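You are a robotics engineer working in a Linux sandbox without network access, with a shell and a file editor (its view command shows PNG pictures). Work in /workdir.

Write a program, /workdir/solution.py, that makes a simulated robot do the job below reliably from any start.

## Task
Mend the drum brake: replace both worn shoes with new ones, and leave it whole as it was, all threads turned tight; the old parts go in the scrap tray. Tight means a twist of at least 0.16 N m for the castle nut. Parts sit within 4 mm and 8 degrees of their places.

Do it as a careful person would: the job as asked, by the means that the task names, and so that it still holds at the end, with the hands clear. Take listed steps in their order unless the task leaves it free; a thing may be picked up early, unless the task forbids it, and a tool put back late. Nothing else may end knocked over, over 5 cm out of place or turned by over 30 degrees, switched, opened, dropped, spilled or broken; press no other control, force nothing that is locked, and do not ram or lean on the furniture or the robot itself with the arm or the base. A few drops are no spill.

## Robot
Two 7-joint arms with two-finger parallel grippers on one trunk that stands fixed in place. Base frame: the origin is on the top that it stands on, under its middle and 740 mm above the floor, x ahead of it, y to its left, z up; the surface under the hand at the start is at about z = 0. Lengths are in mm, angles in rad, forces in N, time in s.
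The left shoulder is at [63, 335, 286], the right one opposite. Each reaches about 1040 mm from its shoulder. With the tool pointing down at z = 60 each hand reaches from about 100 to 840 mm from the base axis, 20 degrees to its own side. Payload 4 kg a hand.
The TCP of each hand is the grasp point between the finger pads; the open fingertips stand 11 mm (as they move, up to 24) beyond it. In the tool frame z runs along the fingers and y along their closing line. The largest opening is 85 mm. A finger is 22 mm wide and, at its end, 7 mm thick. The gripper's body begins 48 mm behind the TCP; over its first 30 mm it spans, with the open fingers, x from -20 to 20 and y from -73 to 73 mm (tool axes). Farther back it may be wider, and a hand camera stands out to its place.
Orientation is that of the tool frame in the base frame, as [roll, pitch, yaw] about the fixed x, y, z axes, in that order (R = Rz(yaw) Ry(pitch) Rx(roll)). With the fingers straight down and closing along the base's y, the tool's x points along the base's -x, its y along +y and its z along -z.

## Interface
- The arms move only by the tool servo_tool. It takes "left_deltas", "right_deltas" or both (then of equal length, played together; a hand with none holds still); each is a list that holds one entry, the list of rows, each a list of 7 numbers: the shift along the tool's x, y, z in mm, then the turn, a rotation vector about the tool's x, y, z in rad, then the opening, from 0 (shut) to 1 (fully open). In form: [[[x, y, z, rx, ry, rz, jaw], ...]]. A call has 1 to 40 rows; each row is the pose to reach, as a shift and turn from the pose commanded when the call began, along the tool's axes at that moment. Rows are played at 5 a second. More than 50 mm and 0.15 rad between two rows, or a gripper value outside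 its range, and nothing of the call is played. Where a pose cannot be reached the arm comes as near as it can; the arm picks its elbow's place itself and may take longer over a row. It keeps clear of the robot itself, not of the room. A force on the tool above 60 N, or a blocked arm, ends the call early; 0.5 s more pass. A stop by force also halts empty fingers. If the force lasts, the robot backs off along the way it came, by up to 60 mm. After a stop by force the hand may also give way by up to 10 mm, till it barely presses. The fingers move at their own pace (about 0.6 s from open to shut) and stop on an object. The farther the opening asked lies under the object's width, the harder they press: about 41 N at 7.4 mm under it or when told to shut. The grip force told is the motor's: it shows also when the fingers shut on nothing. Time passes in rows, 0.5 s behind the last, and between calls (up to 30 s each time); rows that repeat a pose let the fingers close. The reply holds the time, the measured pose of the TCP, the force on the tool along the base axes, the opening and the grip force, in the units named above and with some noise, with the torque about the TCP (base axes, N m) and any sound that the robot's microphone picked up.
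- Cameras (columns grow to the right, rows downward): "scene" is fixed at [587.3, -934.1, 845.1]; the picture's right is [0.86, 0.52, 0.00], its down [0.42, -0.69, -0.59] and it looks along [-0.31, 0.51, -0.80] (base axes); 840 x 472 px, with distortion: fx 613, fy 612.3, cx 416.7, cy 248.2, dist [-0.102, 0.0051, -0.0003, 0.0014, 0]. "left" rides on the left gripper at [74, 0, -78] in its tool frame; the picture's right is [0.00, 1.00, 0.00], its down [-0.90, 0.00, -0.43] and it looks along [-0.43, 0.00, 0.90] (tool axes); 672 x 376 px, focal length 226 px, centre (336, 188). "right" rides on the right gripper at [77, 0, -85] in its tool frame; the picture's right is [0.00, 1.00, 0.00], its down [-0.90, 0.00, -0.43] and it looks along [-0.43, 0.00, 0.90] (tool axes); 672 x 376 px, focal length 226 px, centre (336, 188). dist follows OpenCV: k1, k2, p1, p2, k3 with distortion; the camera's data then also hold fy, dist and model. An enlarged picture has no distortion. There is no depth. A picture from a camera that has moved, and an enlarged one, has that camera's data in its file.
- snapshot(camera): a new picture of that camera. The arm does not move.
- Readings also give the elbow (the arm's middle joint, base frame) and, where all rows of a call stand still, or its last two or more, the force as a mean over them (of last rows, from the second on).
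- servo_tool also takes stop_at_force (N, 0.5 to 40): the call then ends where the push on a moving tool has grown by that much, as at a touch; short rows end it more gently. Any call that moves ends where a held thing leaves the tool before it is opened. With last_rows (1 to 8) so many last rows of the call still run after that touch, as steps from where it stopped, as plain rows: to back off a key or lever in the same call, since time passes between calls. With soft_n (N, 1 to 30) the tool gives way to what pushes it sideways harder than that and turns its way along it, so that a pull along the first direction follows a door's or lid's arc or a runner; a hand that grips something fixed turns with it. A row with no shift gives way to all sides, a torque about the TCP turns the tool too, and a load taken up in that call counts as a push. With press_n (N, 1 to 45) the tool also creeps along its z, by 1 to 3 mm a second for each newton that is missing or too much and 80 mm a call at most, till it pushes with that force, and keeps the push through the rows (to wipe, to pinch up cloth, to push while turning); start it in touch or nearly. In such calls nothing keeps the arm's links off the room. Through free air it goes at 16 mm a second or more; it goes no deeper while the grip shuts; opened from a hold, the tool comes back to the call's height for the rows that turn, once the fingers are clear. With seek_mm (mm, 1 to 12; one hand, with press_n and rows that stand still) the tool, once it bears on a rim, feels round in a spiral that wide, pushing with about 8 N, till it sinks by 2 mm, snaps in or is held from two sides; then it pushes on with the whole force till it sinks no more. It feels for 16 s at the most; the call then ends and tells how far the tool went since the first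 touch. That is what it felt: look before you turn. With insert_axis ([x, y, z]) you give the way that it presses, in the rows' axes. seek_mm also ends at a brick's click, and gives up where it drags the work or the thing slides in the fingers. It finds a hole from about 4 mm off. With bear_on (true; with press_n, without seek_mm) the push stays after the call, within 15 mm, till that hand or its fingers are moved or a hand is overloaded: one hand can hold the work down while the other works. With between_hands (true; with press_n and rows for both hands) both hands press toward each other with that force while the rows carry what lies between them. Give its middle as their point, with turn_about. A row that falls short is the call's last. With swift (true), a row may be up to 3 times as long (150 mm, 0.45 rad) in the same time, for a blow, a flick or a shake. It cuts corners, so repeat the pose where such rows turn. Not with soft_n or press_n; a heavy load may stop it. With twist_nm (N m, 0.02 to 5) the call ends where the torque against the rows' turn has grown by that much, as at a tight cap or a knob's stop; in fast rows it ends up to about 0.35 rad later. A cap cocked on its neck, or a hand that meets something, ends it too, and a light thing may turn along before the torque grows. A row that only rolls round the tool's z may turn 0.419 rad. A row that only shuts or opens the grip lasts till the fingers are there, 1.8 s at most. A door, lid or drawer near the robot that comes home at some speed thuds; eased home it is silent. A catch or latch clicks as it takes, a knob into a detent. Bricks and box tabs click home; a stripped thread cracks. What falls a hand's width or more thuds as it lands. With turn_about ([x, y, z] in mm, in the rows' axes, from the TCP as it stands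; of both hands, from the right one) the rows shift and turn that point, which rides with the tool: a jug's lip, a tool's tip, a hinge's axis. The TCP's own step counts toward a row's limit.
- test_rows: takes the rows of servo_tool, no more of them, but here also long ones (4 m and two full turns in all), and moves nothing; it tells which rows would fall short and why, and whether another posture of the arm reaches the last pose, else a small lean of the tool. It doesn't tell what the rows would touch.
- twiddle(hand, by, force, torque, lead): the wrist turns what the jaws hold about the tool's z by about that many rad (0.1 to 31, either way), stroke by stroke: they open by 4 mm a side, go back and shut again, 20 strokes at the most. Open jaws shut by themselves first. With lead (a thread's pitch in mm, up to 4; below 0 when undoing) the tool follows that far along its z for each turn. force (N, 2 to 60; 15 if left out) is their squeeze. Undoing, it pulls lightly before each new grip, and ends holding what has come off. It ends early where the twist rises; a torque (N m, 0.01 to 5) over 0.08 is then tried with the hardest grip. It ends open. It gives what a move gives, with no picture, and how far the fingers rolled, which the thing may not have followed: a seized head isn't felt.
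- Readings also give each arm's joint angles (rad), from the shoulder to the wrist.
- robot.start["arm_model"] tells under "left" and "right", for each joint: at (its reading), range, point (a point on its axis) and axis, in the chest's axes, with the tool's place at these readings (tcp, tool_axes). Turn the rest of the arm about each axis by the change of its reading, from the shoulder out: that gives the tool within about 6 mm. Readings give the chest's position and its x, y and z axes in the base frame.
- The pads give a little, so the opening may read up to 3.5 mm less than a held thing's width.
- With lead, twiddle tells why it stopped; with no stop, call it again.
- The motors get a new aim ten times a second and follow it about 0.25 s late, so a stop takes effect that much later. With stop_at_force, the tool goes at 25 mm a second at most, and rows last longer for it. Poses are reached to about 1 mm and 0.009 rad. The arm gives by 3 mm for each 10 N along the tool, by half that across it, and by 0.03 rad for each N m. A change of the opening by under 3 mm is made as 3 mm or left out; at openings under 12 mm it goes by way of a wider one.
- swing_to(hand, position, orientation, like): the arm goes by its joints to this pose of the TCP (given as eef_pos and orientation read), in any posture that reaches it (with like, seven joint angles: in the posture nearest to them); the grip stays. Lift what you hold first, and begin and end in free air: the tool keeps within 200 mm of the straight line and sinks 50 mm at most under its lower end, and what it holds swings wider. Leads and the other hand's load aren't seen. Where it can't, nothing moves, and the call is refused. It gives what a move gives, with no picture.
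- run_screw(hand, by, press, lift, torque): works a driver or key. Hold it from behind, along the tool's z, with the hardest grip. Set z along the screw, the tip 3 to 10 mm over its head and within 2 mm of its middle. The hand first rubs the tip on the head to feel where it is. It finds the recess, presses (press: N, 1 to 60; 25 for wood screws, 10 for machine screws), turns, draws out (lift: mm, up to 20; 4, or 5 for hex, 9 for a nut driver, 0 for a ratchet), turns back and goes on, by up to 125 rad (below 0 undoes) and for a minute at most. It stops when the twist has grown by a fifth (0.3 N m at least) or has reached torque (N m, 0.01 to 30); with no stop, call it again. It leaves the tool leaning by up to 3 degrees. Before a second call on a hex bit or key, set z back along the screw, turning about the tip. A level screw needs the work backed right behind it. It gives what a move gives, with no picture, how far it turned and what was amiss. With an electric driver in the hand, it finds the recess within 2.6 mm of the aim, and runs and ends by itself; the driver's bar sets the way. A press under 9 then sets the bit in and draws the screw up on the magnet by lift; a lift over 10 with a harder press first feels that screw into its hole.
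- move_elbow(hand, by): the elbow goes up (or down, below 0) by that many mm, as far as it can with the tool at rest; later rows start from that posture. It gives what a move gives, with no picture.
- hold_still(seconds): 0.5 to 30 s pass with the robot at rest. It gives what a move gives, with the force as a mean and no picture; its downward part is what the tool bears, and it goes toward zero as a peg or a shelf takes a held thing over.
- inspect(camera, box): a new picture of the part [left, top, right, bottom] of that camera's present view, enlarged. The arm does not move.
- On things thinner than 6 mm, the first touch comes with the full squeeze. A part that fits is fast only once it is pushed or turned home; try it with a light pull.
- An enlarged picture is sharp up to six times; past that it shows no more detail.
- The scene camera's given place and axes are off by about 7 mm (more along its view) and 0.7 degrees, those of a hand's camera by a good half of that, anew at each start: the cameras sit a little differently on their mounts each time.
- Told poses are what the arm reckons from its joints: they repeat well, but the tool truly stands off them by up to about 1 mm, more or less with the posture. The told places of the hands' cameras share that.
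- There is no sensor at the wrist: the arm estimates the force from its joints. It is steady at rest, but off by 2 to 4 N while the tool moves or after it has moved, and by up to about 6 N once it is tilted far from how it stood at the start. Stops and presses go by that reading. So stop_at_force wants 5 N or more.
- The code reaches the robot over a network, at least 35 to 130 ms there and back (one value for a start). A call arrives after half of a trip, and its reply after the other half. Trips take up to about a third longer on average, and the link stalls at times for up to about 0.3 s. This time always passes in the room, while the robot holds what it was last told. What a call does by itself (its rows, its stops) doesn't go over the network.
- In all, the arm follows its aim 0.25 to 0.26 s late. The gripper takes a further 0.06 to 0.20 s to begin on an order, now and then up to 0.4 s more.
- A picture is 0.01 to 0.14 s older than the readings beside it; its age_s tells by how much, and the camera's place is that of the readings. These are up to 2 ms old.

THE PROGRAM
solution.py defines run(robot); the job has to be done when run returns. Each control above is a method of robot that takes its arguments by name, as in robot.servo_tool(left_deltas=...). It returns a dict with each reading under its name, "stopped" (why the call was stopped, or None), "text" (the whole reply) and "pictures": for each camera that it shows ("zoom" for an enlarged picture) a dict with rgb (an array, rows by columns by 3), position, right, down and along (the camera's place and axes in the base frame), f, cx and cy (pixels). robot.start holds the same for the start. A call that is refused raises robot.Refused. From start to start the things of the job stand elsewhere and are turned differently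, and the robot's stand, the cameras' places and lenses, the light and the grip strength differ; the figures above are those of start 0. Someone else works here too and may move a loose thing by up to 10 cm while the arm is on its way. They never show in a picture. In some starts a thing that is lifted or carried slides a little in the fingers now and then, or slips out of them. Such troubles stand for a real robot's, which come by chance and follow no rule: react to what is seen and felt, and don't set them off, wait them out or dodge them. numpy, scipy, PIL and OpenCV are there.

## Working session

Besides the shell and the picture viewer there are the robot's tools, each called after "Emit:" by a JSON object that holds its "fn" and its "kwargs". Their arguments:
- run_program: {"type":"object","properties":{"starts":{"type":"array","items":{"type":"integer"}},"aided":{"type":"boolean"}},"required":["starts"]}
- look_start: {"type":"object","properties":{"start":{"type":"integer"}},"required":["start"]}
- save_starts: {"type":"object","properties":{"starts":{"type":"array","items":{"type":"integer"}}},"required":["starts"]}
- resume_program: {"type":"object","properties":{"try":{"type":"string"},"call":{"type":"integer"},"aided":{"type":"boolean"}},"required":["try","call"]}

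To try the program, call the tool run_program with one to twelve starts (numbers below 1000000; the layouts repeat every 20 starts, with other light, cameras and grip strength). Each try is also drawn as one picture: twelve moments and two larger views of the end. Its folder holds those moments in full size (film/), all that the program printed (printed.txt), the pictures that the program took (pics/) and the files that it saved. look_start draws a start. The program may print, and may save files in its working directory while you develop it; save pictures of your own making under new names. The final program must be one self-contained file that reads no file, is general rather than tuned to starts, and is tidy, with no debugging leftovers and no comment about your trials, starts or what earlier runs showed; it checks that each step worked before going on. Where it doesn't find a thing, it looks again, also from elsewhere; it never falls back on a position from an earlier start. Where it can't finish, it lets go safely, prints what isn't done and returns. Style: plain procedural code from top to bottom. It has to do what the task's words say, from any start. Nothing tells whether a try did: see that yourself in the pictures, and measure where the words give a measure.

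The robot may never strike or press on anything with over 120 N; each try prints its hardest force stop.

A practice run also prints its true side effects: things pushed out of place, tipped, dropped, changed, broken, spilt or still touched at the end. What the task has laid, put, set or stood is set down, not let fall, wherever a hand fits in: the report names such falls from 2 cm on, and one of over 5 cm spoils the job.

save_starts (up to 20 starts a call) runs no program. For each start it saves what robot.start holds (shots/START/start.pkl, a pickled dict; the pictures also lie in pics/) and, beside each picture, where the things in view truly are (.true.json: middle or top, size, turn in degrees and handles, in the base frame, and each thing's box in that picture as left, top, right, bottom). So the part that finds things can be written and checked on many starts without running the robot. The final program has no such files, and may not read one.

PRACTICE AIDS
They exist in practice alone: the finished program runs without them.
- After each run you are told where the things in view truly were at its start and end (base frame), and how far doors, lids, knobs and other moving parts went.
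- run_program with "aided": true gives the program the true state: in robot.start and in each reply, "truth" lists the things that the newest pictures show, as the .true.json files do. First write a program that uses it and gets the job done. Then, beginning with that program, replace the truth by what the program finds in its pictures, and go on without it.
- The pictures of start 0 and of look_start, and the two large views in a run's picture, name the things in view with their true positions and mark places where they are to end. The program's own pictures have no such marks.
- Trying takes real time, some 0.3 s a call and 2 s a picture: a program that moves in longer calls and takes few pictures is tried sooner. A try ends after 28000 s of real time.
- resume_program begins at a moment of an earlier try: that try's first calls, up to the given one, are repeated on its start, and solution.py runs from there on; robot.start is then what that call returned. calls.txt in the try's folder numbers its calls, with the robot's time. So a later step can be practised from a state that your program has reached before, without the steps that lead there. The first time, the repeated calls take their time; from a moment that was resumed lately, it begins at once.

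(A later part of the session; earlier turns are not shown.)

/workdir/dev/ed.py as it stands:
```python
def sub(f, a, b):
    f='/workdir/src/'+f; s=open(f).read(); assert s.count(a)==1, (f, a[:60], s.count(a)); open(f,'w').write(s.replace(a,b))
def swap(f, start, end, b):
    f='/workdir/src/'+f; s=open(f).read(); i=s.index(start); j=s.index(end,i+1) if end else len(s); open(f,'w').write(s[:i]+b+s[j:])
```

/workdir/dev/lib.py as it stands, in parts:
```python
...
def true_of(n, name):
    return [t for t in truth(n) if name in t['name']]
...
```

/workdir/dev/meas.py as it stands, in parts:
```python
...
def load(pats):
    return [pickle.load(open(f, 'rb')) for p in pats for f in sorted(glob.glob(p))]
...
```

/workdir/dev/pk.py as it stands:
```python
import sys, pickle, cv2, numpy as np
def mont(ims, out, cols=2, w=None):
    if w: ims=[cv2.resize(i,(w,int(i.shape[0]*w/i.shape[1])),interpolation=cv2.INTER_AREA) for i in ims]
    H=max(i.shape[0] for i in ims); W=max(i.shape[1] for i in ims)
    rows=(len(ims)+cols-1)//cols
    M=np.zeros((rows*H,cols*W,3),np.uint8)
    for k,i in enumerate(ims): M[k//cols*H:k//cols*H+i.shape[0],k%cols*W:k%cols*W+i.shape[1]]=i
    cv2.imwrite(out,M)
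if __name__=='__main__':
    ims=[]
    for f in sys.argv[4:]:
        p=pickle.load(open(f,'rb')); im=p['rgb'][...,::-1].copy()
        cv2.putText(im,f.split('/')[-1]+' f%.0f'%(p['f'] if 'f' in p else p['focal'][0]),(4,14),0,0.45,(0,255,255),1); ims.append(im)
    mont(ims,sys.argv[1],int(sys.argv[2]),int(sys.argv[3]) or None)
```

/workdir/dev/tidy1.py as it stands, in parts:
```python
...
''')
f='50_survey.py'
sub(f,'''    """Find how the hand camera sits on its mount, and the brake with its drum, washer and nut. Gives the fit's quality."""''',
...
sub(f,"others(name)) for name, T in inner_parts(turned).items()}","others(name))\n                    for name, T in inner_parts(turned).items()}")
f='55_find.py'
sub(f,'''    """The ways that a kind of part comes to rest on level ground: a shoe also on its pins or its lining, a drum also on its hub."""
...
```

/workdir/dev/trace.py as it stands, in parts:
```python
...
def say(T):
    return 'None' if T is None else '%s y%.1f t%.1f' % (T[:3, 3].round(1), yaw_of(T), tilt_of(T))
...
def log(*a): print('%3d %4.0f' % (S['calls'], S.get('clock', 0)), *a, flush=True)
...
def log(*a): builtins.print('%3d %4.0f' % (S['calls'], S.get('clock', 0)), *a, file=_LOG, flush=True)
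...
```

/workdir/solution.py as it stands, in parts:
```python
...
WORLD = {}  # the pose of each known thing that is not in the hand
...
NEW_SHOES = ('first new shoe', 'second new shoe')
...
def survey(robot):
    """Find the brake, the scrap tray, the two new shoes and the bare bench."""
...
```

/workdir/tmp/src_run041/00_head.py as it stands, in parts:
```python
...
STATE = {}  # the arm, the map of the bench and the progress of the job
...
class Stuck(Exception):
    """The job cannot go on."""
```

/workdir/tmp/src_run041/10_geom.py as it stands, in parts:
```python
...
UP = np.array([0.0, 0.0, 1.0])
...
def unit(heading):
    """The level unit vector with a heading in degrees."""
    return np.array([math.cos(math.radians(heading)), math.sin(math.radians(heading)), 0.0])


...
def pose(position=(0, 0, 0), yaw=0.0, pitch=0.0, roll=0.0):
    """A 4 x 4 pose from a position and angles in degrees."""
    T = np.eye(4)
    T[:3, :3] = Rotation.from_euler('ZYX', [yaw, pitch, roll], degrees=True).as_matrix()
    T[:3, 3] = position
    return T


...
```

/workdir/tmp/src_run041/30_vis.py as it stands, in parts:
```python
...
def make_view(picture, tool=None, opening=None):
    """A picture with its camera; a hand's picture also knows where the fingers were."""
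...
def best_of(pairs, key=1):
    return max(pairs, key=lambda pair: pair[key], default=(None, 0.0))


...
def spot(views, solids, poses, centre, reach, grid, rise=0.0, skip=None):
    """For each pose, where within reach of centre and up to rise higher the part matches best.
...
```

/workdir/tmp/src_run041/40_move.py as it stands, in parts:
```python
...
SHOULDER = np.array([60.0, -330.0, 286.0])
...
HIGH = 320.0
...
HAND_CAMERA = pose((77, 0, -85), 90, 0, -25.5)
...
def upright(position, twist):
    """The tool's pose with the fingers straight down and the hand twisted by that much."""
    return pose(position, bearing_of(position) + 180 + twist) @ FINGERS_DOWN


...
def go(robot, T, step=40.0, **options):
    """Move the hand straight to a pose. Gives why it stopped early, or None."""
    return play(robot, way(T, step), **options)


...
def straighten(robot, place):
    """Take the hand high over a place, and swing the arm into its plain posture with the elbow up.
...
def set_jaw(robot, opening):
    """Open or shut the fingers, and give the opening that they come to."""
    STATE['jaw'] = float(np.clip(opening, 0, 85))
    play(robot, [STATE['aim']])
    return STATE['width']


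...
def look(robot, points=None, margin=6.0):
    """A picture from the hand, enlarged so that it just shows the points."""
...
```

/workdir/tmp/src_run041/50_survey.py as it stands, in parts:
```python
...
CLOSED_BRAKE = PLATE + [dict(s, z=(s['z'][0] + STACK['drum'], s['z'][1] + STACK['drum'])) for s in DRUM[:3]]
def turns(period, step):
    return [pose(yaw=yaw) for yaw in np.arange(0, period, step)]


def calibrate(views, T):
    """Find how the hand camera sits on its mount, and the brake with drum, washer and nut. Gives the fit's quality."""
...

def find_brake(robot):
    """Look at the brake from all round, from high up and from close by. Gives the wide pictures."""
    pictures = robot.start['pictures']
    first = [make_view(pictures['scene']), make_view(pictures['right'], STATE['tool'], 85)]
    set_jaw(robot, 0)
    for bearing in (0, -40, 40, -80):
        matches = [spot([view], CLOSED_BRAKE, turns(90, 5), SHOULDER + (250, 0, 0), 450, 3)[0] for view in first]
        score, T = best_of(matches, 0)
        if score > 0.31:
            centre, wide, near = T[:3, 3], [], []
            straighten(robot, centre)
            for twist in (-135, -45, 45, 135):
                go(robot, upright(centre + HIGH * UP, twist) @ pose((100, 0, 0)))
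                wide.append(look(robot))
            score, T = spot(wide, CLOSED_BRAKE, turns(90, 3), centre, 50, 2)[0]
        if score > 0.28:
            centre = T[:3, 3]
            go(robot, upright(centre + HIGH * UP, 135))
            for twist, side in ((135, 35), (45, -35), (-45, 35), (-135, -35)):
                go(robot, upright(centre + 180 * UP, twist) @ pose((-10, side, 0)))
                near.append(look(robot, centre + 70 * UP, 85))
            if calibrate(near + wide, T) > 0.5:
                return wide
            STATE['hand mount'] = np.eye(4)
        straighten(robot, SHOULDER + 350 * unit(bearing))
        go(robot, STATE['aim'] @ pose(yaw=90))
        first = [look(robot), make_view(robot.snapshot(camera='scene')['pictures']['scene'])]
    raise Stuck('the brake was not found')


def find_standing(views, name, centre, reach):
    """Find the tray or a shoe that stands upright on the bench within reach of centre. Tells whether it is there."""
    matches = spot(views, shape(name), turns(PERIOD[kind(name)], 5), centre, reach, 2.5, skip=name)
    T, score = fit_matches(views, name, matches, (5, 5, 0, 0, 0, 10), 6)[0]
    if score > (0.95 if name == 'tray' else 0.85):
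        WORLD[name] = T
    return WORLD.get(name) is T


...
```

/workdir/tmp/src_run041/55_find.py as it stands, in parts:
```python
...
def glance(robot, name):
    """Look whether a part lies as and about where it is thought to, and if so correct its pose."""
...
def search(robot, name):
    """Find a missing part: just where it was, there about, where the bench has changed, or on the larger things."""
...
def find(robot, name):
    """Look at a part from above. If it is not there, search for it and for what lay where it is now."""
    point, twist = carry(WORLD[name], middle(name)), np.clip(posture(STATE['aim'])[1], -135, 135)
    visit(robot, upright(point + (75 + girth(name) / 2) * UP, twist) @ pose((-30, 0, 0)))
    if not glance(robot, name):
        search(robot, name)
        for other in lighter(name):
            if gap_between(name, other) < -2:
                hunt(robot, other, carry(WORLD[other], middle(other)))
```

```bash
cd /workdir; cat src/60_handle.py src/70_job.py
```

```text
# ---------------------------------------------------------------- taking and putting

STAND_BACK = pose((0, 0, -60))
VIEWPOINT = pose((-30, 0, -75))
THREAD = 11.0


def holding():
    """Whether the part is still between the fingers. One that has left them is thought to lie under the hand."""
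    if STATE['held'] and STATE['width'] < EMPTY:
        STATE['fallen'].add(STATE['held'])
        WORLD[STATE['held']], STATE['held'] = held_pose(), None
    return STATE['held'] is not None


def let_go(robot, opening):
    """Open the fingers and draw them back."""
    if STATE['held']:
        WORLD[STATE['held']], STATE['held'] = held_pose(), None
    set_jaw(robot, opening)
    go(robot, STATE['aim'] @ STAND_BACK, 8)


def creep(robot, T, force, slack):
    """Feel towards a pose until within slack of it, or until bearing twice at one place. Tells whether it got there."""
    for _ in range(4):
        before = STATE['tool'][:3, 3]
        stopped = go(robot, T, 3, stop_at_force=force)
        left = np.linalg.norm(STATE['tool'][:3, 3] - T[:3, 3])
        if not stopped or left < slack or np.linalg.norm(STATE['tool'][:3, 3] - before) < 2:
            break
    return left < slack + 1


def on_spindle(T):
    return np.linalg.norm(carry(np.linalg.inv(WORLD['brake']), T[:3, 3])[:2]) < 3 and tilt_of(T) < 8


def turn_nut(robot, by, torque):
    """Turn the nut with the wrist until the robot tells why it stopped."""
    for _ in range(5):
        reply = note(robot.twiddle(hand='right', by=by, force=25, lead=math.copysign(1.5, by), torque=torque))
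        STATE['aim'] = STATE['tool']
        if 'off its thread' in reply['text'] or 'twist' in (reply['stopped'] or ''):
            break
    return reply['stopped'] or ''


def take(robot, name, grip):
    """Grip a part and lift it clear; the nut is unscrewed first. Tells whether it is in the hand."""
    at = WORLD[name] @ grip['pose']
    if not travel(robot, at @ STAND_BACK, stop_at_force=15) and creep(robot, at, 7, 1.5):
        if name == 'nut' and on_spindle(WORLD[name]):
            STATE['tight'] = False
            turn_nut(robot, -31, 1.0)
        if abs(set_jaw(robot, 0) - grip['width']) < 4:
            STATE['held'], STATE['grip'] = name, grip['held']
            STATE['fallen'].discard(name)
            del WORLD[name]
            if creep(robot, raised(STATE['aim'], headroom(STATE['aim'])), 15, 5) or not holding():
                return holding()
            creep(robot, at, 7, 1.5)
    let_go(robot, grip['opening'])
    return False


def check_grip(robot):
    """Look how the part sits between the fingers, where it may have slid or swung."""
    name, T = STATE['held'], held_pose()
    view = look(robot, carry(T, SKINS[kind(name)]), 8)
    pads, spin, roll = STATE['tool'] @ pose((0, 0, 20)), name != 'washer', 0.0
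    if kind(name) == 'spring':
        roll = best_of((roll, fit([view], SPRING, T @ pose(roll=roll), T, (3, 1, 0, 0, 0, 0))[1])
                       for roll in range(-48, 49, 6))[0]
    flat, flat_quality = fit([view], shape(name), T @ pose(roll=roll), pose(pads[:3, 3]), (2.5, 2.5, 0, 0, 0, 3 * spin))
    swung, _ = fit([view], shape(name), flat, pads, (6, 0, 6, 0, 10, 0))
    free, quality = fit([view], shape(name), swung, pads, (1.5, 1.5, 1.5, 2, 2, 2 * spin))
    T, quality = best_of([(flat, flat_quality), (free, quality - 0.06)])
    if quality > 0.4:
        STATE['grip'] = np.linalg.inv(T @ pose(roll=-roll)) @ STATE['tool']


def bring(robot, goal, force):
    """Carry the held part over a pose and lower it until it bears. Gives how far above the pose that is."""
    stopped = visit(robot, goal @ STATE['grip'])
    if not holding() or stopped:
        return np.inf
    check_grip(robot)
    go(robot, raised(goal, held_pose()[2, 3] - goal[2, 3]) @ STATE['grip'], 10)
    creep(robot, raised(goal, -3) @ STATE['grip'], force, 4.5)
    return held_pose()[2, 3] - goal[2, 3] if holding() else np.inf


def seat(robot, grip, goal):
    """Feel the held part into its seat and leave it there; the nut is turned tight."""
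    name = STATE['held']
    for side in (0, 0, 1, 2, 3, 4):
        if holding() and bring(robot, shifted(goal, unit(90 * side) * (side > 0)), 10) < 3.2:
            if name == 'nut':
                STATE['tight'] = 'twist' in turn_nut(robot, 31, 0.3)
                goal = pose(STATE['homes']['nut'][:3, 3], yaw_of(held_pose()))
            let_go(robot, grip['opening'])
            WORLD[name] = levelled(goal)


def set_down(robot, grip, goal, goals):
    """Set the held part down on the goal; failing that on another of the goals, and at the last just where it is."""
    name, height = STATE['held'], np.inf
    for _ in range(3):
        if holding() and height >= 8 and goals:
            goal = (plan(name, goals, [dict(grip, held=STATE['grip'])]) or goals[0])[1] if goal is None else goal
            height, tried, place = bring(robot, goal, 6), goal, carry(goal, middle(name))
            goal, goals = None, [(cost, T) for cost, T in goals if math.dist(carry(T, middle(name)), place) > 35]
            if holding() and height >= 8:
                STATE['inland'][np.linalg.norm((STATE['map'] - place)[..., :2], axis=-1) < 30] = 0
    if holding():
        if height >= 8:
            creep(robot, raised(STATE['aim'], -carry(held_pose(), SKINS[kind(name)])[:, 2].min()), 6, 1.5)
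        let_go(robot, grip['opening'])
        if height < 8:
            WORLD[name] = tried


def choose(name, goals, fitted):
    """A grip, a pose to take the part to, and whether that is one of the goals or only on the way to a better grip."""
    usual = [grip for grip in GRIPS[kind(name)] if not grip['makeshift']]
    direct = plan(name, goals, usual) or (None if fitted else plan(name, goals, GRIPS[kind(name)]))
    choice = direct or regrip_plan(name, goals)
    return choice and (*choice, bool(direct))


def transfer(robot, name, goals, fitted, sure):
    """One try at taking a part to a goal. Unless sure, it must be seen first. Tells whether there was a grip to try."""
    choice = choose(name, goals(), fitted)
    if not choice:
        return False
    grip, goal, direct = choice
    STATE['jaw'], planned = grip['opening'], WORLD[name]
    stopped = visit(robot, planned @ grip['pose'] @ VIEWPOINT)
    if (not glance(robot, name) and not sure) or apart(name, planned, WORLD[name]) > 12:
        return True
    if stopped or not take(robot, name, grip):
        grip['cost'] += 2
    elif direct and fitted:
        seat(robot, grip, goal)
        goal = direct = None
    elif 'worn' in name and in_tray(goal) and not visit(robot, goal @ STATE['grip']) and not glance(robot, 'tray'):
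        search_tray(robot)
        goal = None
    if holding():
        set_down(robot, grip, goal, goals() if direct else bench_goals(name))
    return True


def in_the_way(name):
    """The fewest loose parts without which the hand could grip a part: light ones first, and springs before shoes."""
    near = [other for part in BY_WEIGHT for other, T in WORLD.items() if other != name and kind(other) == part
            and gap_between(name, other) < 70 and not (other in STACK and on_spindle(T))]
    for chosen in [*itertools.combinations(near, 1), *itertools.combinations(near, 2), near]:
        removed = {other: WORLD.pop(other) for other in chosen}
        free = takeable(name)
        WORLD.update(removed)
        if free:
            hooked = [spring for spring in SPRINGS if spring in WORLD and spring != name and spring not in chosen
                      and any(kind(other) == 'shoe' and gap_between(spring, other) < 3 for other in chosen)]
            return [*hooked, *chosen]
    return []


def drag_plan(name):
    """A tool pose with the shut fingers on a part, and a level shift that slides the part into the open."""
    def free(tool):
        return np.isfinite(tightness(tool, dict(width=0, opening=0), (name, name)))

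    T = WORLD[name]
    points = carry(T, SKINS[kind(name)])
    tops = points[points[:, 2] > points[:, 2].max() - 0.6]
    touches = [upright(top, twist) @ pose(pitch=lean) @ pose((0, 0, -tip_reach(0)))
               for top in tops for twist in range(-135, 136, 45) for lean in (0, -15, 15)]
    touches = sorted((U for U in touches if np.isfinite(strain(U, 0)) and free(U)),
                     key=lambda U: strain(U, 0) + np.linalg.norm((U[:3, 3] - points.mean(0))[:2]) / 10)
    shifts = [30 * unit(heading) for heading in range(0, 360, 30)]
    for shift in sorted(shifts, key=lambda shift: -gaps(points + shift, 30, name).mean()):
        way_free = min(room(points + share * shift + 2 * UP, name) for share in (0.25, 0.5, 0.75, 1)) > 0.5
        touch = next((U for U in touches if free(shifted(U, shift))), None)
        if way_free and touch is not None and rests(name, shifted(T, shift)):
            return touch, shift
    return None


def drag(robot, name, touch, shift):
    """Press lightly on a part and slide it along."""
    STATE['jaw'] = 0.0
    if not visit(robot, touch) and creep(robot, raised(touch, -2), 15, 3):
        go(robot, shifted(STATE['aim'], shift), 3, stop_at_force=15)
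        WORLD[name] = shifted(WORLD[name], (STATE['tool'] - touch)[:3, 3] * [1, 1, 0])
    let_go(robot, 0)


def trust_ground(name):
    """Take the ground just round a part at the bench's rim to be free. Tells whether that is news."""
    span = np.linalg.norm((STATE['map'] - carry(WORLD[name], middle(name)))[..., :2], axis=-1)
    funnel = 2.5 * (span - girth(name) - 25).clip(0)
    news = (STATE['heights'] > funnel + 10).any()
    STATE['heights'] = np.minimum(STATE['heights'], funnel)
    return news


def make_way(robot, name):
    """Move aside a loose part that keeps the hand from another; from fixed things, drag that one away."""
    for other in in_the_way(name):
        find(robot, other)
        if transfer(robot, other, lambda: tray_goals(other) if 'worn' in other else bench_goals(other), False, True):
            find(robot, other)
            return
    if not trust_ground(name):
        choice = drag_plan(name)
        if not choice:
            raise Stuck(f'there is no way to grip the {name}')
        drag(robot, name, *choice)


def move(robot, name, goals, arrived, fitted=False):
    """Bring a part to one of the poses that goals() gives, until a look shows that it has arrived."""
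    tries = 0
    while not arrived(WORLD[name]):
        if tries == 14:
            raise Stuck(f'the {name} could not be brought to its place')
        if not transfer(robot, name, goals, fitted, tries > 0) and tries > 0:
            make_way(robot, name)
        find(robot, name)
        tries += 1


# ---------------------------------------------------------------- the job

STEPS = ('take off the nut, the washer and the drum', 'unhook the springs', 'lay the worn shoes in the scrap tray',
         'fit the new shoes, the springs and the drum', 'put back the washer', 'turn the nut tight', 'check the drum')


def park(robot, name):
    """Lay a part on free bench."""
    move(robot, name, lambda: bench_goals(name), lambda T: tilt_of(T) < 6 and lies_free(name, T))


def keep_place_for_drum(robot):
    """Choose the drum's place on the bench. If there is none, move new shoes aside to make one."""
    for aside in ((), NEW_SHOES[:1], NEW_SHOES[1:], NEW_SHOES):
        removed = {name: WORLD.pop(name) for name in aside}
        places = free_places('drum', 1)
        WORLD.update(removed)
        if places:
            STATE['kept place'] = places[0][1]
            for name in aside:
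                park(robot, name)
            return
    raise Stuck('there is no room on the bench for the drum')


def scrap(robot, name):
    """Lay a worn shoe in the scrap tray. One that has fallen in is laid down properly if the hand can get at it."""
    move(robot, name, lambda: tray_goals(name),
         lambda T: in_tray(T) and not (name in STATE['fallen'] and plan(name, tray_goals(name), GRIPS['shoe'])))
    STATE['fallen'].discard(name)


def pins(spring):
    """The two places on the new shoes' pins where a spring's eyes belong."""
    side = 1 if spring == SPRINGS[0] else -1
    return [carry(WORLD[shoe], (33.2, 30.2 * side * k, 21)) for shoe, k in zip(NEW_SHOES, (1, -1))][::side]


def shoes_ready():
    """Whether both new shoes sit, or have only shifted within their play while the springs still span their pins."""
    return all(map(sits, NEW_SHOES)) or (all(apart(name, WORLD[name], STATE['homes'][name]) < 3.5 for name in NEW_SHOES)
                                         and all(abs(math.dist(*pins(name)) - 66.4) < 2.5 for name in SPRINGS))


def seats(name):
    """The poses in which a part sits in the brake. A spring has them only while the new shoes are ready for it."""
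    if name not in SPRINGS:
        return [STATE['homes'][name]]
    if not shoes_ready():
        return []
    a, b = pins(name)
    yaw = math.degrees(math.atan2(*(a - b)[1::-1]))
    return [pose((a + b) / 2, yaw + turn, 0, roll) for roll in (0, -9, 9, -12, 12, -15, 15) for turn in (0, 180)]


def sits(name):
    """Whether a part was last seen on its seat."""
    return any(apart(name, WORLD[name], T) < (2.2 if kind(name) == 'shoe' else 3) for T in seats(name))


def refit(robot, name):
    """Put a part on its seat. This ends early if a spring's seat is gone or if the drum falls."""
    def over(_):
        fallen = name in STATE['fallen']
        return not seats(name) or (fallen and name == 'drum') or (sits(name) and not fallen)

    move(robot, name, lambda: [(tilt_of(T) / 5, T) for T in seats(name)], over, True)


def rebuild(robot):
    """Fit the new shoes and the springs, and when a last look shows all four in their places, the drum.

    A drum that slips may knock them off, so they are then looked at again.
    """
    for _ in range(6):
        park(robot, 'drum')
        if not shoes_ready():
            for name in SPRINGS:
                park(robot, name)
            for name in NEW_SHOES:
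                refit(robot, name)
        find(robot, NEW_SHOES[0])
        for name in SPRINGS:
            refit(robot, name)
        for name in SPRINGS + NEW_SHOES:
            find(robot, name)
        if all(map(sits, SPRINGS)):
            STATE['fallen'].discard('drum')
            refit(robot, 'drum')
            if 'drum' not in STATE['fallen']:
                return
    raise Stuck('the new shoes, the springs and the drum do not stay in their places')


def open_up(robot):
    """Take off the nut, the washer and the drum."""
    keep_place_for_drum(robot)
    for name in ('nut', 'washer', 'drum'):
        park(robot, name)
    STATE['kept place'] = None


def close_up(robot):
    """Put the brake together and turn the nut tight. Tells whether the drum then still stands as it did at first."""
    homes = STATE['homes']
    rebuild(robot)
    STATE['steps done'] = 4

    refit(robot, 'washer')
    STATE['steps done'] = 5

    move(robot, 'nut', lambda: [(0, raised(homes['nut'], THREAD))],
         lambda T: STATE['tight'] and math.dist(T[:3, 3], homes['nut'][:3, 3]) < 3, True)
    STATE['steps done'] = 6

    for name in WORN_SHOES:
        scrap(robot, name)
    find(robot, 'drum')
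    return apart('drum', WORLD['drum'], homes['drum']) < 7


def mend(robot):
    """Do the steps in their order, and count each when a look has shown it done."""
    survey(robot)
    STATE['homes'] = {name: WORLD[name] for name in STACK}
    WORLD.update(inner_parts(WORLD['brake']))
    open_up(robot)
    STATE['steps done'] = 1

    look_inside(robot)
    STATE['homes'].update({new: WORLD[worn] for new, worn in zip(NEW_SHOES, WORN_SHOES)})
    for name in SPRINGS:
        park(robot, name)
    STATE['steps done'] = 2

    for name in WORN_SHOES:
        scrap(robot, name)

    for again in (False, True):
        STATE['steps done'] = 3
        if again:
            open_up(robot)
        if close_up(robot):
            return
    raise Stuck('the drum does not stay as it was')


def withdraw(robot):
    """Set down whatever the hand holds, and lift it clear."""
    if holding():
        width = round(STATE['width'])
        grip = dict(pose=STATE['grip'], held=STATE['grip'], width=width, opening=width + 8, cost=0)
        set_down(robot, grip, None, bench_goals(STATE['held']))
    rise_to(robot, 250)


def run(robot):
    """Mend the brake, or say what is left to do. Either way the hand ends empty and clear."""
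    WORLD.clear()
    STATE.update({'hand mount': np.eye(4), 'held': None, 'fallen': set(), 'jaw': 85.0, 'tight': False,
                  'kept place': None, 'steps done': 0})
    note(robot.start)
    STATE['aim'] = STATE['tool']
    try:
        mend(robot)
        print('The brake is mended.')
    except Exception as trouble:
        print(f'Stopped: {trouble}. Not done: {"; ".join(STEPS[STATE["steps done"]:])}.')
    withdraw(robot)
```

```bash
cd /workdir; cat runs/041_start302/calls.txt | awk '{$1="";$2="";$3="";print}' | sort | uniq -c; cat dev/lib.py; cat mk.sh; cat dev/trace.py; nproc
```

```text
    100    inspect
      4    move_elbow
    337    servo_tool
      8    snapshot
      1    swing_to
      6    twiddle
# loads the source pieces for offline work
import math, functools, glob, pickle, sys, time, numpy as np, cv2
from scipy.spatial.transform import Rotation
from scipy.ndimage import maximum_filter1d
np.set_printoptions(suppress=True, linewidth=220)
for _f in sorted(glob.glob('/workdir/src/*.py')):
    exec(compile(open(_f).read(), _f, 'exec'))
STATE['hand mount'] = np.eye(4); STATE['held'] = None
from pk import mont
def oldview(f):
    p = pickle.load(open(f, 'rb')); T = np.eye(4); T[:3, :3] = p['R']; T[:3, 3] = p['p']
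    return make_view(p, T, p['w'])
def draw(view, items, k=1, fingers=False):
    im = cv2.resize(view['rgb'][..., ::-1], None, fx=k, fy=k, interpolation=cv2.INTER_CUBIC).copy()
    for n, (solids, T) in enumerate(items):
        l = trace(view, solids, T, [it for m, it in enumerate(items) if m != n], gap=max(0.4, 5 * pixel_size(view, T[:3, 3]) / k))
        for u in project(view, carry(T, l['points'])):
            cv2.circle(im, tuple(((u + 0.5) * k * 16 - 8).astype(int)), 12, (255, 0, 255), -1, cv2.LINE_AA, 4)
    if fingers:
        cs, _ = cv2.findContours(cv2.resize(finger_mask(view), None, fx=k, fy=k), cv2.RETR_LIST, cv2.CHAIN_APPROX_NONE); cv2.drawContours(im, cs, -1, (0, 255, 255), 1)
    return im
def newview(f):
    return pickle.load(open(f, 'rb'))
def views(run):
    return {int(f.split('/')[-1][1:3]): newview(f) for f in sorted(glob.glob(f'/workdir/runs/{run}*/v*.pkl'))}
import json
def truth(n):
    T = {}
    for c in ('scene', 'right', 'left'):
        for t in json.load(open(f'/workdir/shots/{n}/pics/000_{c}.true.json'))['things']:
            T[(t['name'], str(t.get('centre', t.get('top'))))] = t
    return list(T.values())
def true_of(n, name):
    return [t for t in truth(n) if name in t['name']]
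SET = [0, 2, 4, 5, 6, 7, 11, 14, 16, 17, 18, 19]
cat src/*.py dev/trace.py > solution.py


# ---- debugging wrappers (development only)
import pickle, time, copy
np.set_printoptions(suppress=True, linewidth=220)
S = {'n': 0, 'calls': 0, 'truth': []}
def say(T):
    return 'None' if T is None else '%s y%.1f t%.1f' % (T[:3, 3].round(1), yaw_of(T), tilt_of(T))
def tr(name):
    T = WORLD[name] if name in WORLD else held_pose(); c = carry(T, middle(name))
    L = [t for t in S['truth'] if kind(name) in t['name'] and 'centre' in t and 'plate' not in t['name']]
    if not L: return ''
    t = min(L, key=lambda t: np.linalg.norm(c - t['centre']))
    return ' TRUE d%s y%s t%s' % ((c - t['centre']).round(1), t['yaw'], t.get('tilt'))
def log(*a): print('%3d %4.0f' % (S['calls'], S.get('clock', 0)), *a, flush=True)
def wrapfn(name, after):
    f = globals()[name]
    def g(*a, **k):
        S['q'] = [] if name in ('glance', 'check_grip', 'look_inside') else S.get('q', []); t0 = time.process_time()
        r = f(*a, **k); S['dt'] = time.process_time() - t0; after(r, *a, **k); return r
    globals()[name] = g
def qs(): return 'q ' + ' '.join('%.2f' % q for q in S['q'][-4:]) + ' v%d' % S['n']
wrapfn('fit', lambda r, *a, **k: S['q'].append(r[1]))
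def _look(v, *a, **k):
    S['n'] += 1
    pickle.dump(dict(v, world=dict(WORLD), mount=STATE['hand mount'], held=STATE.get('held'), grip=STATE.get('grip'), truth=S['truth']), open('v%03d.pkl' % S['n'], 'wb'))
wrapfn('look', _look)
wrapfn('glance', lambda r, robot, name: log('  glance', name, bool(r), say(WORLD[name]), qs(), tr(name)))
def _cg(r, robot):
    D = np.linalg.inv(S['G0'] @ pose((0, 0, 20))) @ STATE['grip'] @ pose((0, 0, 20))
    log('  grip', D[:3, 3].round(1), Rotation.from_matrix(D[:3, :3]).as_rotvec(degrees=True).round(1), qs(), 'w', STATE['width'], tr(STATE['held']))
wrapfn('check_grip', _cg)
def _take(r, robot, name, grip): S['G0'] = STATE.get('grip'); log('  take', name, r, 'w', STATE['width'], 'z %.0f' % STATE['tool'][2, 3])
wrapfn('take', _take)
wrapfn('bring', lambda r, *a: log('  bring %.1f' % r, 'F', S.get('F')))
def _plan(r, name, goals, choice):
    if name not in WORLD: return log('replan', r and say(r[1]))
    if r is None: return log('plan', name, 'NONE', len(goals), '%.0fs' % S['dt'])
    g, goal = r; A, B = WORLD[name] @ g['pose'], goal @ g['held']
    log('plan', name, 'to', say(goal), 'G', g['pose'][:3, 3].round(0), g['pose'][:3, 2].round(2), 'mk' * g['makeshift'], 'post', np.round(posture(A)), np.round(posture(B)), 'tight %.1f %.1f' % (tightness(A, g, (name, None)), tightness(B, g, (name, name))), '%.0fs' % S['dt'])
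wrapfn('plan', _plan)
wrapfn('calibrate', lambda r, *a: log('calibrate %.2f' % r, say(WORLD['brake']), STATE['hand mount'][:3, 3].round(1)))
wrapfn('survey', lambda r, *a: log('survey', *[n + ' ' + say(WORLD[n]) for n in WORLD if 'new' in n or n == 'tray']))
wrapfn('look_inside', lambda r, *a: log('inside', qs(), *[(np.linalg.inv(T) @ WORLD[n])[:2, 3].round(1).tolist() + [round(yaw_of(np.linalg.inv(T) @ WORLD[n]), 1)] for n, T in inner_parts(WORLD['brake']).items()]))
wrapfn('fit_matches', lambda r, views, name, *a: log('    fits', *['%s %.2f |' % (say(T), q) for T, q in r[:3]]) if 'map' in STATE else None)
wrapfn('likely_places', lambda r, *a: log('    places', np.round(r).tolist(), '%.0fs' % S['dt']))
wrapfn('identify', lambda r, views, name, place: log('    identify', say(r[0]), 'q %.2f' % r[1], 'v%d' % (S['n'] - 3), '%.0fs' % S['dt']))
wrapfn('hunt', lambda r, robot, name, c: log('  HUNT', name, c.round(0), r, say(WORLD[name]), qs()[-22:], '%.0fs' % S['dt'], tr(name)))
wrapfn('changed_places', lambda r, *a: log('  changed', np.round(r)[:, :2].tolist()))
_move = move
def move(robot, name, *a, **k):
    pickle.dump((dict(WORLD), {k: v.astype(np.float32) if k in ('inland', 'heights') else v for k, v in STATE.items() if k not in ('map', 'first views')}), open('s%03d.pkl' % S['calls'], 'wb'))
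    return _move(robot, name, *a, **k)
def hook(robot):
    for name in ('servo_tool', 'twiddle', 'inspect', 'snapshot', 'hold_still', 'move_elbow', 'swing_to', 'test_rows'):
        def wrapcall(f, name):
            def g(*a, **k):
                r = f(*a, **k); S['calls'] += 1; S['F'] = r.get('right_ft_force'); S['clock'] = r.get('clock', S.get('clock', 0))
                if r.get('pictures'): S['truth'] = r.get('truth', [])
                extra = [l for l in r['text'].split('\n') if not l.startswith(('left_', 'right_', 'clock', 'chest', 'right joints', 'left joints', 'stopped', 'truth', 'stops so far'))] if not r.get('pictures') else []
                if name == 'twiddle': log('    twiddle', k['by'], r['right_eef_pos'], 'w', r['right_width'], 'M', r['right_moment'], r['stopped'], extra)
                elif extra or (r['stopped'] and 'force on the tool changed' not in r['stopped']): log('    !', (r['stopped'] or '')[:90], str(extra)[:200], r.get('right_eef_pos'))
                if 'right_elbow' in r and (r['right_elbow'][2] < 520 or abs(wrap(STATE['wrist roll'] - posture(STATE['tool'])[1])) > 80) and S['calls'] > S.get('warned', 0) + 8:
                    S['warned'] = S['calls']; log('    elbow', r['right_elbow'], np.degrees(r['right_joint angles']).round(0))
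                return r
            return g
        setattr(robot, name, wrapcall(getattr(robot, name), name))
_run = run
def run(robot):
    hook(robot); _run(robot)
import builtins
_LOG = open('log.txt', 'w')
def log(*a): builtins.print('%3d %4.0f' % (S['calls'], S.get('clock', 0)), *a, file=_LOG, flush=True)
wrapfn('in_the_way', lambda r, name: log('  in the way of', name, r))
wrapfn('drag', lambda r, robot, name, touch, shift: log('  DRAG', name, shift.round(0), say(WORLD[name]), S.get('F')))
wrapfn('examine', lambda r, robot, name, place: log('  examine', name, r, tr(name)))
_mend = mend
def mend(robot):
    import traceback
    try: _mend(robot)
    except Exception: log('TROUBLE', traceback.format_exc()); raise
2
```

```bash
cd /workdir; cat runs/041_start306/pics/000_right.json; cat runs/041_start306/pics/000_scene.json; ls shots | tr '\n' ' '; cat dev/ed.py; df -h /workdir | tail -1
```

```text
{"position": [338.3, -626.4, 402.0], "right": [0.0002, 1.0, -0.0004], "down": [0.9024, 0.0001, 0.4311], "along": [0.4311, -0.0005, -0.9024], "f": 226.1, "cx": 336.0, "cy": 188.0, "age_s": 0.023}{"position": [558.1, -1191.2, 1019.4], "right": [0.9484, 0.3169, 0.0], "down": [0.2278, -0.6817, -0.6952], "along": [-0.2203, 0.6594, -0.7188], "f": 613.0, "cx": 416.7, "cy": 248.2, "fy": 612.3, "dist": [-0.102, 0.0051, -0.0003, 0.0014, 0], "model": "radial", "age_s": 0.015}0 1 10 11 12 13 14 15 16 17 18 19 2 3 4 5 6 7 8 9 def sub(f, a, b):
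    f='/workdir/src/'+f; s=open(f).read(); assert s.count(a)==1, (f, a[:60], s.count(a)); open(f,'w').write(s.replace(a,b))
def swap(f, start, end, b):
    f='/workdir/src/'+f; s=open(f).read(); i=s.index(start); j=s.index(end,i+1) if end else len(s); open(f,'w').write(s[:i]+b+s[j:])
/dev/vda        252G   14G   68G  18% /
```

```bash
cd /workdir; cat > dev/fb.py <<'E'
from lib import *
import re, os
from multiprocessing import Pool
seen={}
for d in sorted(glob.glob('/workdir/runs/*_start*'))+sorted(glob.glob('/workdir/shots/*')):
    n=int(re.search(r'(\d+)$',d).group(1))
    if os.path.exists(d+'/pics/000_scene.png') and os.path.exists(d+'/pics/000_right.png') and (n not in seen or 'shots' in d): seen[n]=d
def pic(d,c):
    p=json.load(open(f'{d}/pics/000_{c}.json')); p['rgb']=cv2.imread(f'{d}/pics/000_{c}.png')[...,::-1]; return p
def one(n):
    d=seen[n]; r=pic(d,'right'); v=make_view(r); tool=v['told']@np.linalg.inv(HAND_CAMERA)
    first=[make_view(pic(d,'scene')), make_view(r,tool,85)]
    t=true_of(n%20,'drum'); c=np.array(t[0]['centre'][:2]) if t else np.zeros(2)
    out=[]
    for view in first:
        s,T=spot([view], CLOSED_BRAKE, turns(90, 5), SHOULDER + (250, 0, 0), 450, 3)[0]
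        out.append('%.3f %4.0f'%(s,np.linalg.norm(T[:2,3]-c)))
    return '%4d '%n+' | '.join(out)
if __name__=='__main__':
    with Pool(2) as p:
        for l in p.imap(one, sorted(seen)): print(l, flush=True)
E
time python3 dev/fb.py | paste - - - 
```

```text
   0 0.546   24 | 0.553    6	   1 0.473   14 | 0.645    4	   2 0.545    6 | 0.689    1
   3 0.456   17 | 0.560    2	   4 0.511   27 | 0.587    8	   5 0.551    6 | 0.338    6
   6 0.504   10 | 0.537    4	   7 0.469   11 | 0.581    3	   8 0.566    8 | 0.720    2
   9 0.466    9 | 0.491    4	  10 0.395   15 | 0.569   10	  11 0.550   23 | 0.494    4
  12 0.495    2 | 0.638    3	  13 0.509   15 | 0.500    4	  14 0.521   13 | 0.762   10
  15 0.505    6 | 0.602    2	  16 0.482   20 | 0.648    4	  17 0.415   10 | 0.322   13
  18 0.514   20 | 0.649    9	  19 0.446   21 | 0.397    3	 104 0.553   14 | 0.658    8
 111 0.465   30 | 0.575    3	 117 0.538    4 | 0.400    1	 119 0.507   11 | 0.592    4
 121 0.589   22 | 0.761    2	 124 0.514    6 | 0.574    6	 126 0.486    8 | 0.594   11
 128 0.411   26 | 0.433    4	 138 0.510   24 | 0.666    1	 139 0.571    2 | 0.487    4
 200 0.457   20 | 0.556    5	 201 0.499    6 | 0.773    4	 202 0.450   12 | 0.625    8
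 203 0.535    6 | 0.570    1	 204 0.514   10 | 0.646    4	 205 0.435    4 | 0.354    3
 206 0.448   15 | 0.379    4	 207 0.508    8 | 0.543    5	 208 0.529   12 | 0.766    3
 209 0.463   21 | 0.587    2	 210 0.438   15 | 0.358    5	 211 0.398   22 | 0.504    2
 212 0.546    5 | 0.693    8	 215 0.533    9 | 0.593    5	 217 0.333    9 | 0.607    1
 218 0.498   20 | 0.409    7	 219 0.443   16 | 0.309    4	 225 0.521    9 | 0.463    7
 226 0.617    9 | 0.231  341	 227 0.601   16 | 0.382    4	 228 0.608   11 | 0.726    2
 229 0.429   16 | 0.522    6	 230 0.493   18 | 0.383    5	 231 0.495   14 | 0.668    7
 232 0.492    5 | 0.624    2	 233 0.267   81 | 0.483    6	 234 0.518   20 | 0.659    3
 235 0.467   22 | 0.586    5	 239 0.542    2 | 0.515    3	 300 0.697   13 | 0.452    1
 301 0.501   13 | 0.559    4	 302 0.483   27 | 0.525    3	 303 0.430   25 | 0.473    5
 304 0.371   20 | 0.323    3	 305 0.487   14 | 0.769    3	 306 0.292    9 | 0.280  308
 307 0.440   13 | 0.796    4	 308 0.469   17 | 0.575    4	 309 0.512   18 | 0.319    2
 310 0.455   11 | 0.525    5	 311 0.454    4 | 0.529    5	
real	0m35.477s
user	0m52.743s
sys	0m5.299s
```

```bash
cd /workdir; cat > dev/p1.py <<'E'
from ed import *
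swap('50_survey.py','def find_brake','def find_standing','''def circle_brake(robot, centre):
    """Look at the brake from all round, from high up and from close by. Gives the wide pictures if it is there."""
    wide, near = [], []
    straighten(robot, centre)
    for twist in (-135, -45, 45, 135):
        go(robot, upright(centre + HIGH * UP, twist) @ pose((100, 0, 0)))
        wide.append(look(robot))
    score, T = spot(wide, CLOSED_BRAKE, turns(90, 3), centre, 50, 2)[0]
    if score > 0.28:
        centre = T[:3, 3]
        go(robot, upright(centre + HIGH * UP, 135))
        for twist, side in ((135, 35), (45, -35), (-45, 35), (-135, -35)):
            go(robot, upright(centre + 180 * UP, twist) @ pose((-10, side, 0)))
            near.append(look(robot, centre + 70 * UP, 85))
        if calibrate(near + wide, T) > 0.5:
            return wide
        STATE['hand mount'] = np.eye(4)
    return None


def find_brake(robot):
    """Find the brake in the first pictures, or failing that from other places. Gives wide pictures of it."""
    pictures, ahead = robot.start['pictures'], SHOULDER * [1, 1, 0] + 250 * unit(0)
    views = [make_view(pictures['scene']), make_view(pictures['right'], STATE['tool'], 85)]
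    set_jaw(robot, 0)
    for bearing in (None, 0, -40, 40, -80):
        if bearing is not None:
            straighten(robot, SHOULDER + 350 * unit(bearing))
            views = [make_view(robot.snapshot(camera='scene')['pictures']['scene']), look(robot)]
        score, T = best_of([spot([view], CLOSED_BRAKE, turns(90, 5), ahead, 450, 3)[0] for view in views], 0)
        if score > 0.36 and (wide := circle_brake(robot, T[:3, 3])):
            return wide
    raise Stuck('the brake was not found')


''')
sub('60_handle.py',"""        STATE['fallen'].add(STATE['held'])
""","""        print(f'The {STATE["held"]} slipped out of the fingers.')
        STATE['fallen'].add(STATE['held'])
""")
sub('55_find.py',"""    if not glance(robot, name):
        search(robot, name)
""","""    if not glance(robot, name):
        print(f'The {name} does not lie as expected. Looking for it.')
        search(robot, name)
""")
E
python3 dev/p1.py; sed -i 's/SHOULDER + (250, 0, 0)/SHOULDER*[1,1,0] + (250, 0, 0)/' dev/fb.py; python3 dev/fb.py | paste - - -; python3 - <<'E'
import json,glob,numpy as np
P=np.array([json.load(open(f))['position'] for f in glob.glob('/workdir/runs/0[234]*/pics/000_right.json')+glob.glob('/workdir/shots/*/pics/000_right.json')])
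print(P.min(0),P.max(0))
P=np.array([json.load(open(f))['position'] for f in glob.glob('/workdir/runs/04*/pics/000_left.json')+glob.glob('/workdir/shots/*/pics/000_left.json')])
print(P.min(0),P.max(0))
E
```

```text
   0 0.548   24 | 0.564    6	   1 0.474   14 | 0.660    4	   2 0.547    6 | 0.716    1
   3 0.459   17 | 0.596    2	   4 0.513   27 | 0.602    8	   5 0.558    5 | 0.361    6
   6 0.510   10 | 0.553    4	   7 0.474   11 | 0.627    3	   8 0.570    8 | 0.739    3
   9 0.469    9 | 0.513    4	  10 0.397   18 | 0.598    7	  11 0.555   23 | 0.498    4
  12 0.498    2 | 0.666    3	  13 0.513   15 | 0.515    4	  14 0.525   13 | 0.775   10
  15 0.509    6 | 0.616    2	  16 0.483   20 | 0.671    4	  17 0.417   10 | 0.338   13
  18 0.516   20 | 0.664    9	  19 0.447   21 | 0.421    3	 104 0.556   14 | 0.672    8
 111 0.467   30 | 0.588    3	 117 0.543    4 | 0.430    1	 119 0.510   11 | 0.596    4
 121 0.594   22 | 0.785    2	 124 0.517    6 | 0.590    6	 126 0.489    8 | 0.611   11
 128 0.415   26 | 0.442    4	 138 0.509   24 | 0.681    2	 139 0.576    2 | 0.502    4
 200 0.460   20 | 0.589    5	 201 0.501    6 | 0.792    4	 202 0.455   12 | 0.651    8
 203 0.536    6 | 0.594    1	 204 0.519   10 | 0.662    4	 205 0.438    4 | 0.381    3
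 206 0.450   15 | 0.399    4	 207 0.512    8 | 0.598    5	 208 0.532   12 | 0.773    3
 209 0.466   21 | 0.602    2	 210 0.440   18 | 0.413    5	 211 0.401   22 | 0.514    2
 212 0.549    5 | 0.713    8	 215 0.535    9 | 0.611    3	 217 0.334    9 | 0.626    1
 218 0.501   20 | 0.428    7	 219 0.446   16 | 0.356    4	 225 0.524    9 | 0.452    4
 226 0.621    9 | 0.276  406	 227 0.604   16 | 0.398    4	 228 0.611   11 | 0.738    2
 229 0.433   16 | 0.555    6	 230 0.496   18 | 0.400    5	 231 0.499   14 | 0.674    4
 232 0.494    5 | 0.644    2	 233 0.267   81 | 0.505    6	 234 0.523   20 | 0.669    3
 235 0.469   22 | 0.626    5	 239 0.545    2 | 0.535    3	 300 0.701   13 | 0.480    1
 301 0.505   13 | 0.617    4	 302 0.486   27 | 0.547    3	 303 0.430   25 | 0.508    8
 304 0.373   20 | 0.352    3	 305 0.490   14 | 0.787    3	 306 0.295    9 | 0.314    3
 307 0.443   13 | 0.804    4	 308 0.469   17 | 0.581    4	 309 0.516   18 | 0.341    2
 310 0.457   11 | 0.547    5	 311 0.456    4 | 0.529    3	
[  87.9 -653.2  389.2] [ 412.3 -333.4  499.1]
[292.3 -87.3 366.7] [469.2  -2.3 497.1]
```

View /workdir/runs/041_start306/pics/000_right.png

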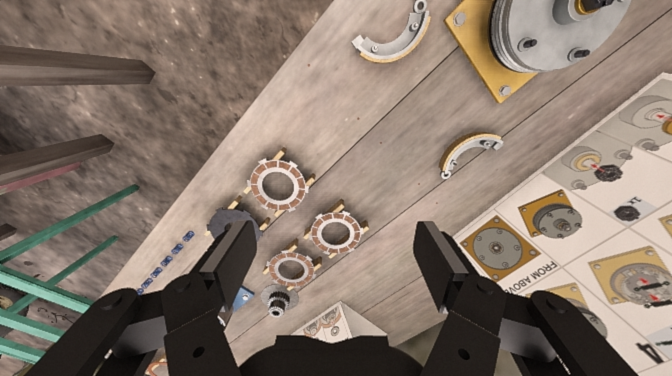

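```bash
cd /workdir; cat > dev/surv_test.py <<'E'

_spot, _fs = spot, find_standing
F = dict(n=0, m=0)
def spot(views, solids, poses, centre, reach, *a, **k):
    r = _spot(views, solids, poses, centre, reach, *a, **k)
    if reach == 450:
        F['n'] += 1; log('first', F['n'], '%.3f' % r[0][0], say(r[0][1]))
        if F['n'] <= 2 * F['k']: return [(0.1, r[0][1])]
    return r
def find_standing(views, name, *a):
    if name == F['miss'] and len(views) < 4 + 2 * F['m']: return False
    return _fs(views, name, *a)
def mend(robot):
    h = int(abs(robot.start['right_eef_pos'][0] * 10))
    F.update(k=(1, 4, 2, 4)[h % 4], m=(3, 3, 1)[h % 3], miss=('tray', 'second new shoe')[h // 4 % 2]); log(F)
    survey(robot); print(F, {n: say(T) for n, T in WORLD.items() if n in ('brake', 'tray', *NEW_SHOES)})
E
cat src/*.py dev/trace.py dev/surv_test.py > solution.py
```

```text
(no output)
```

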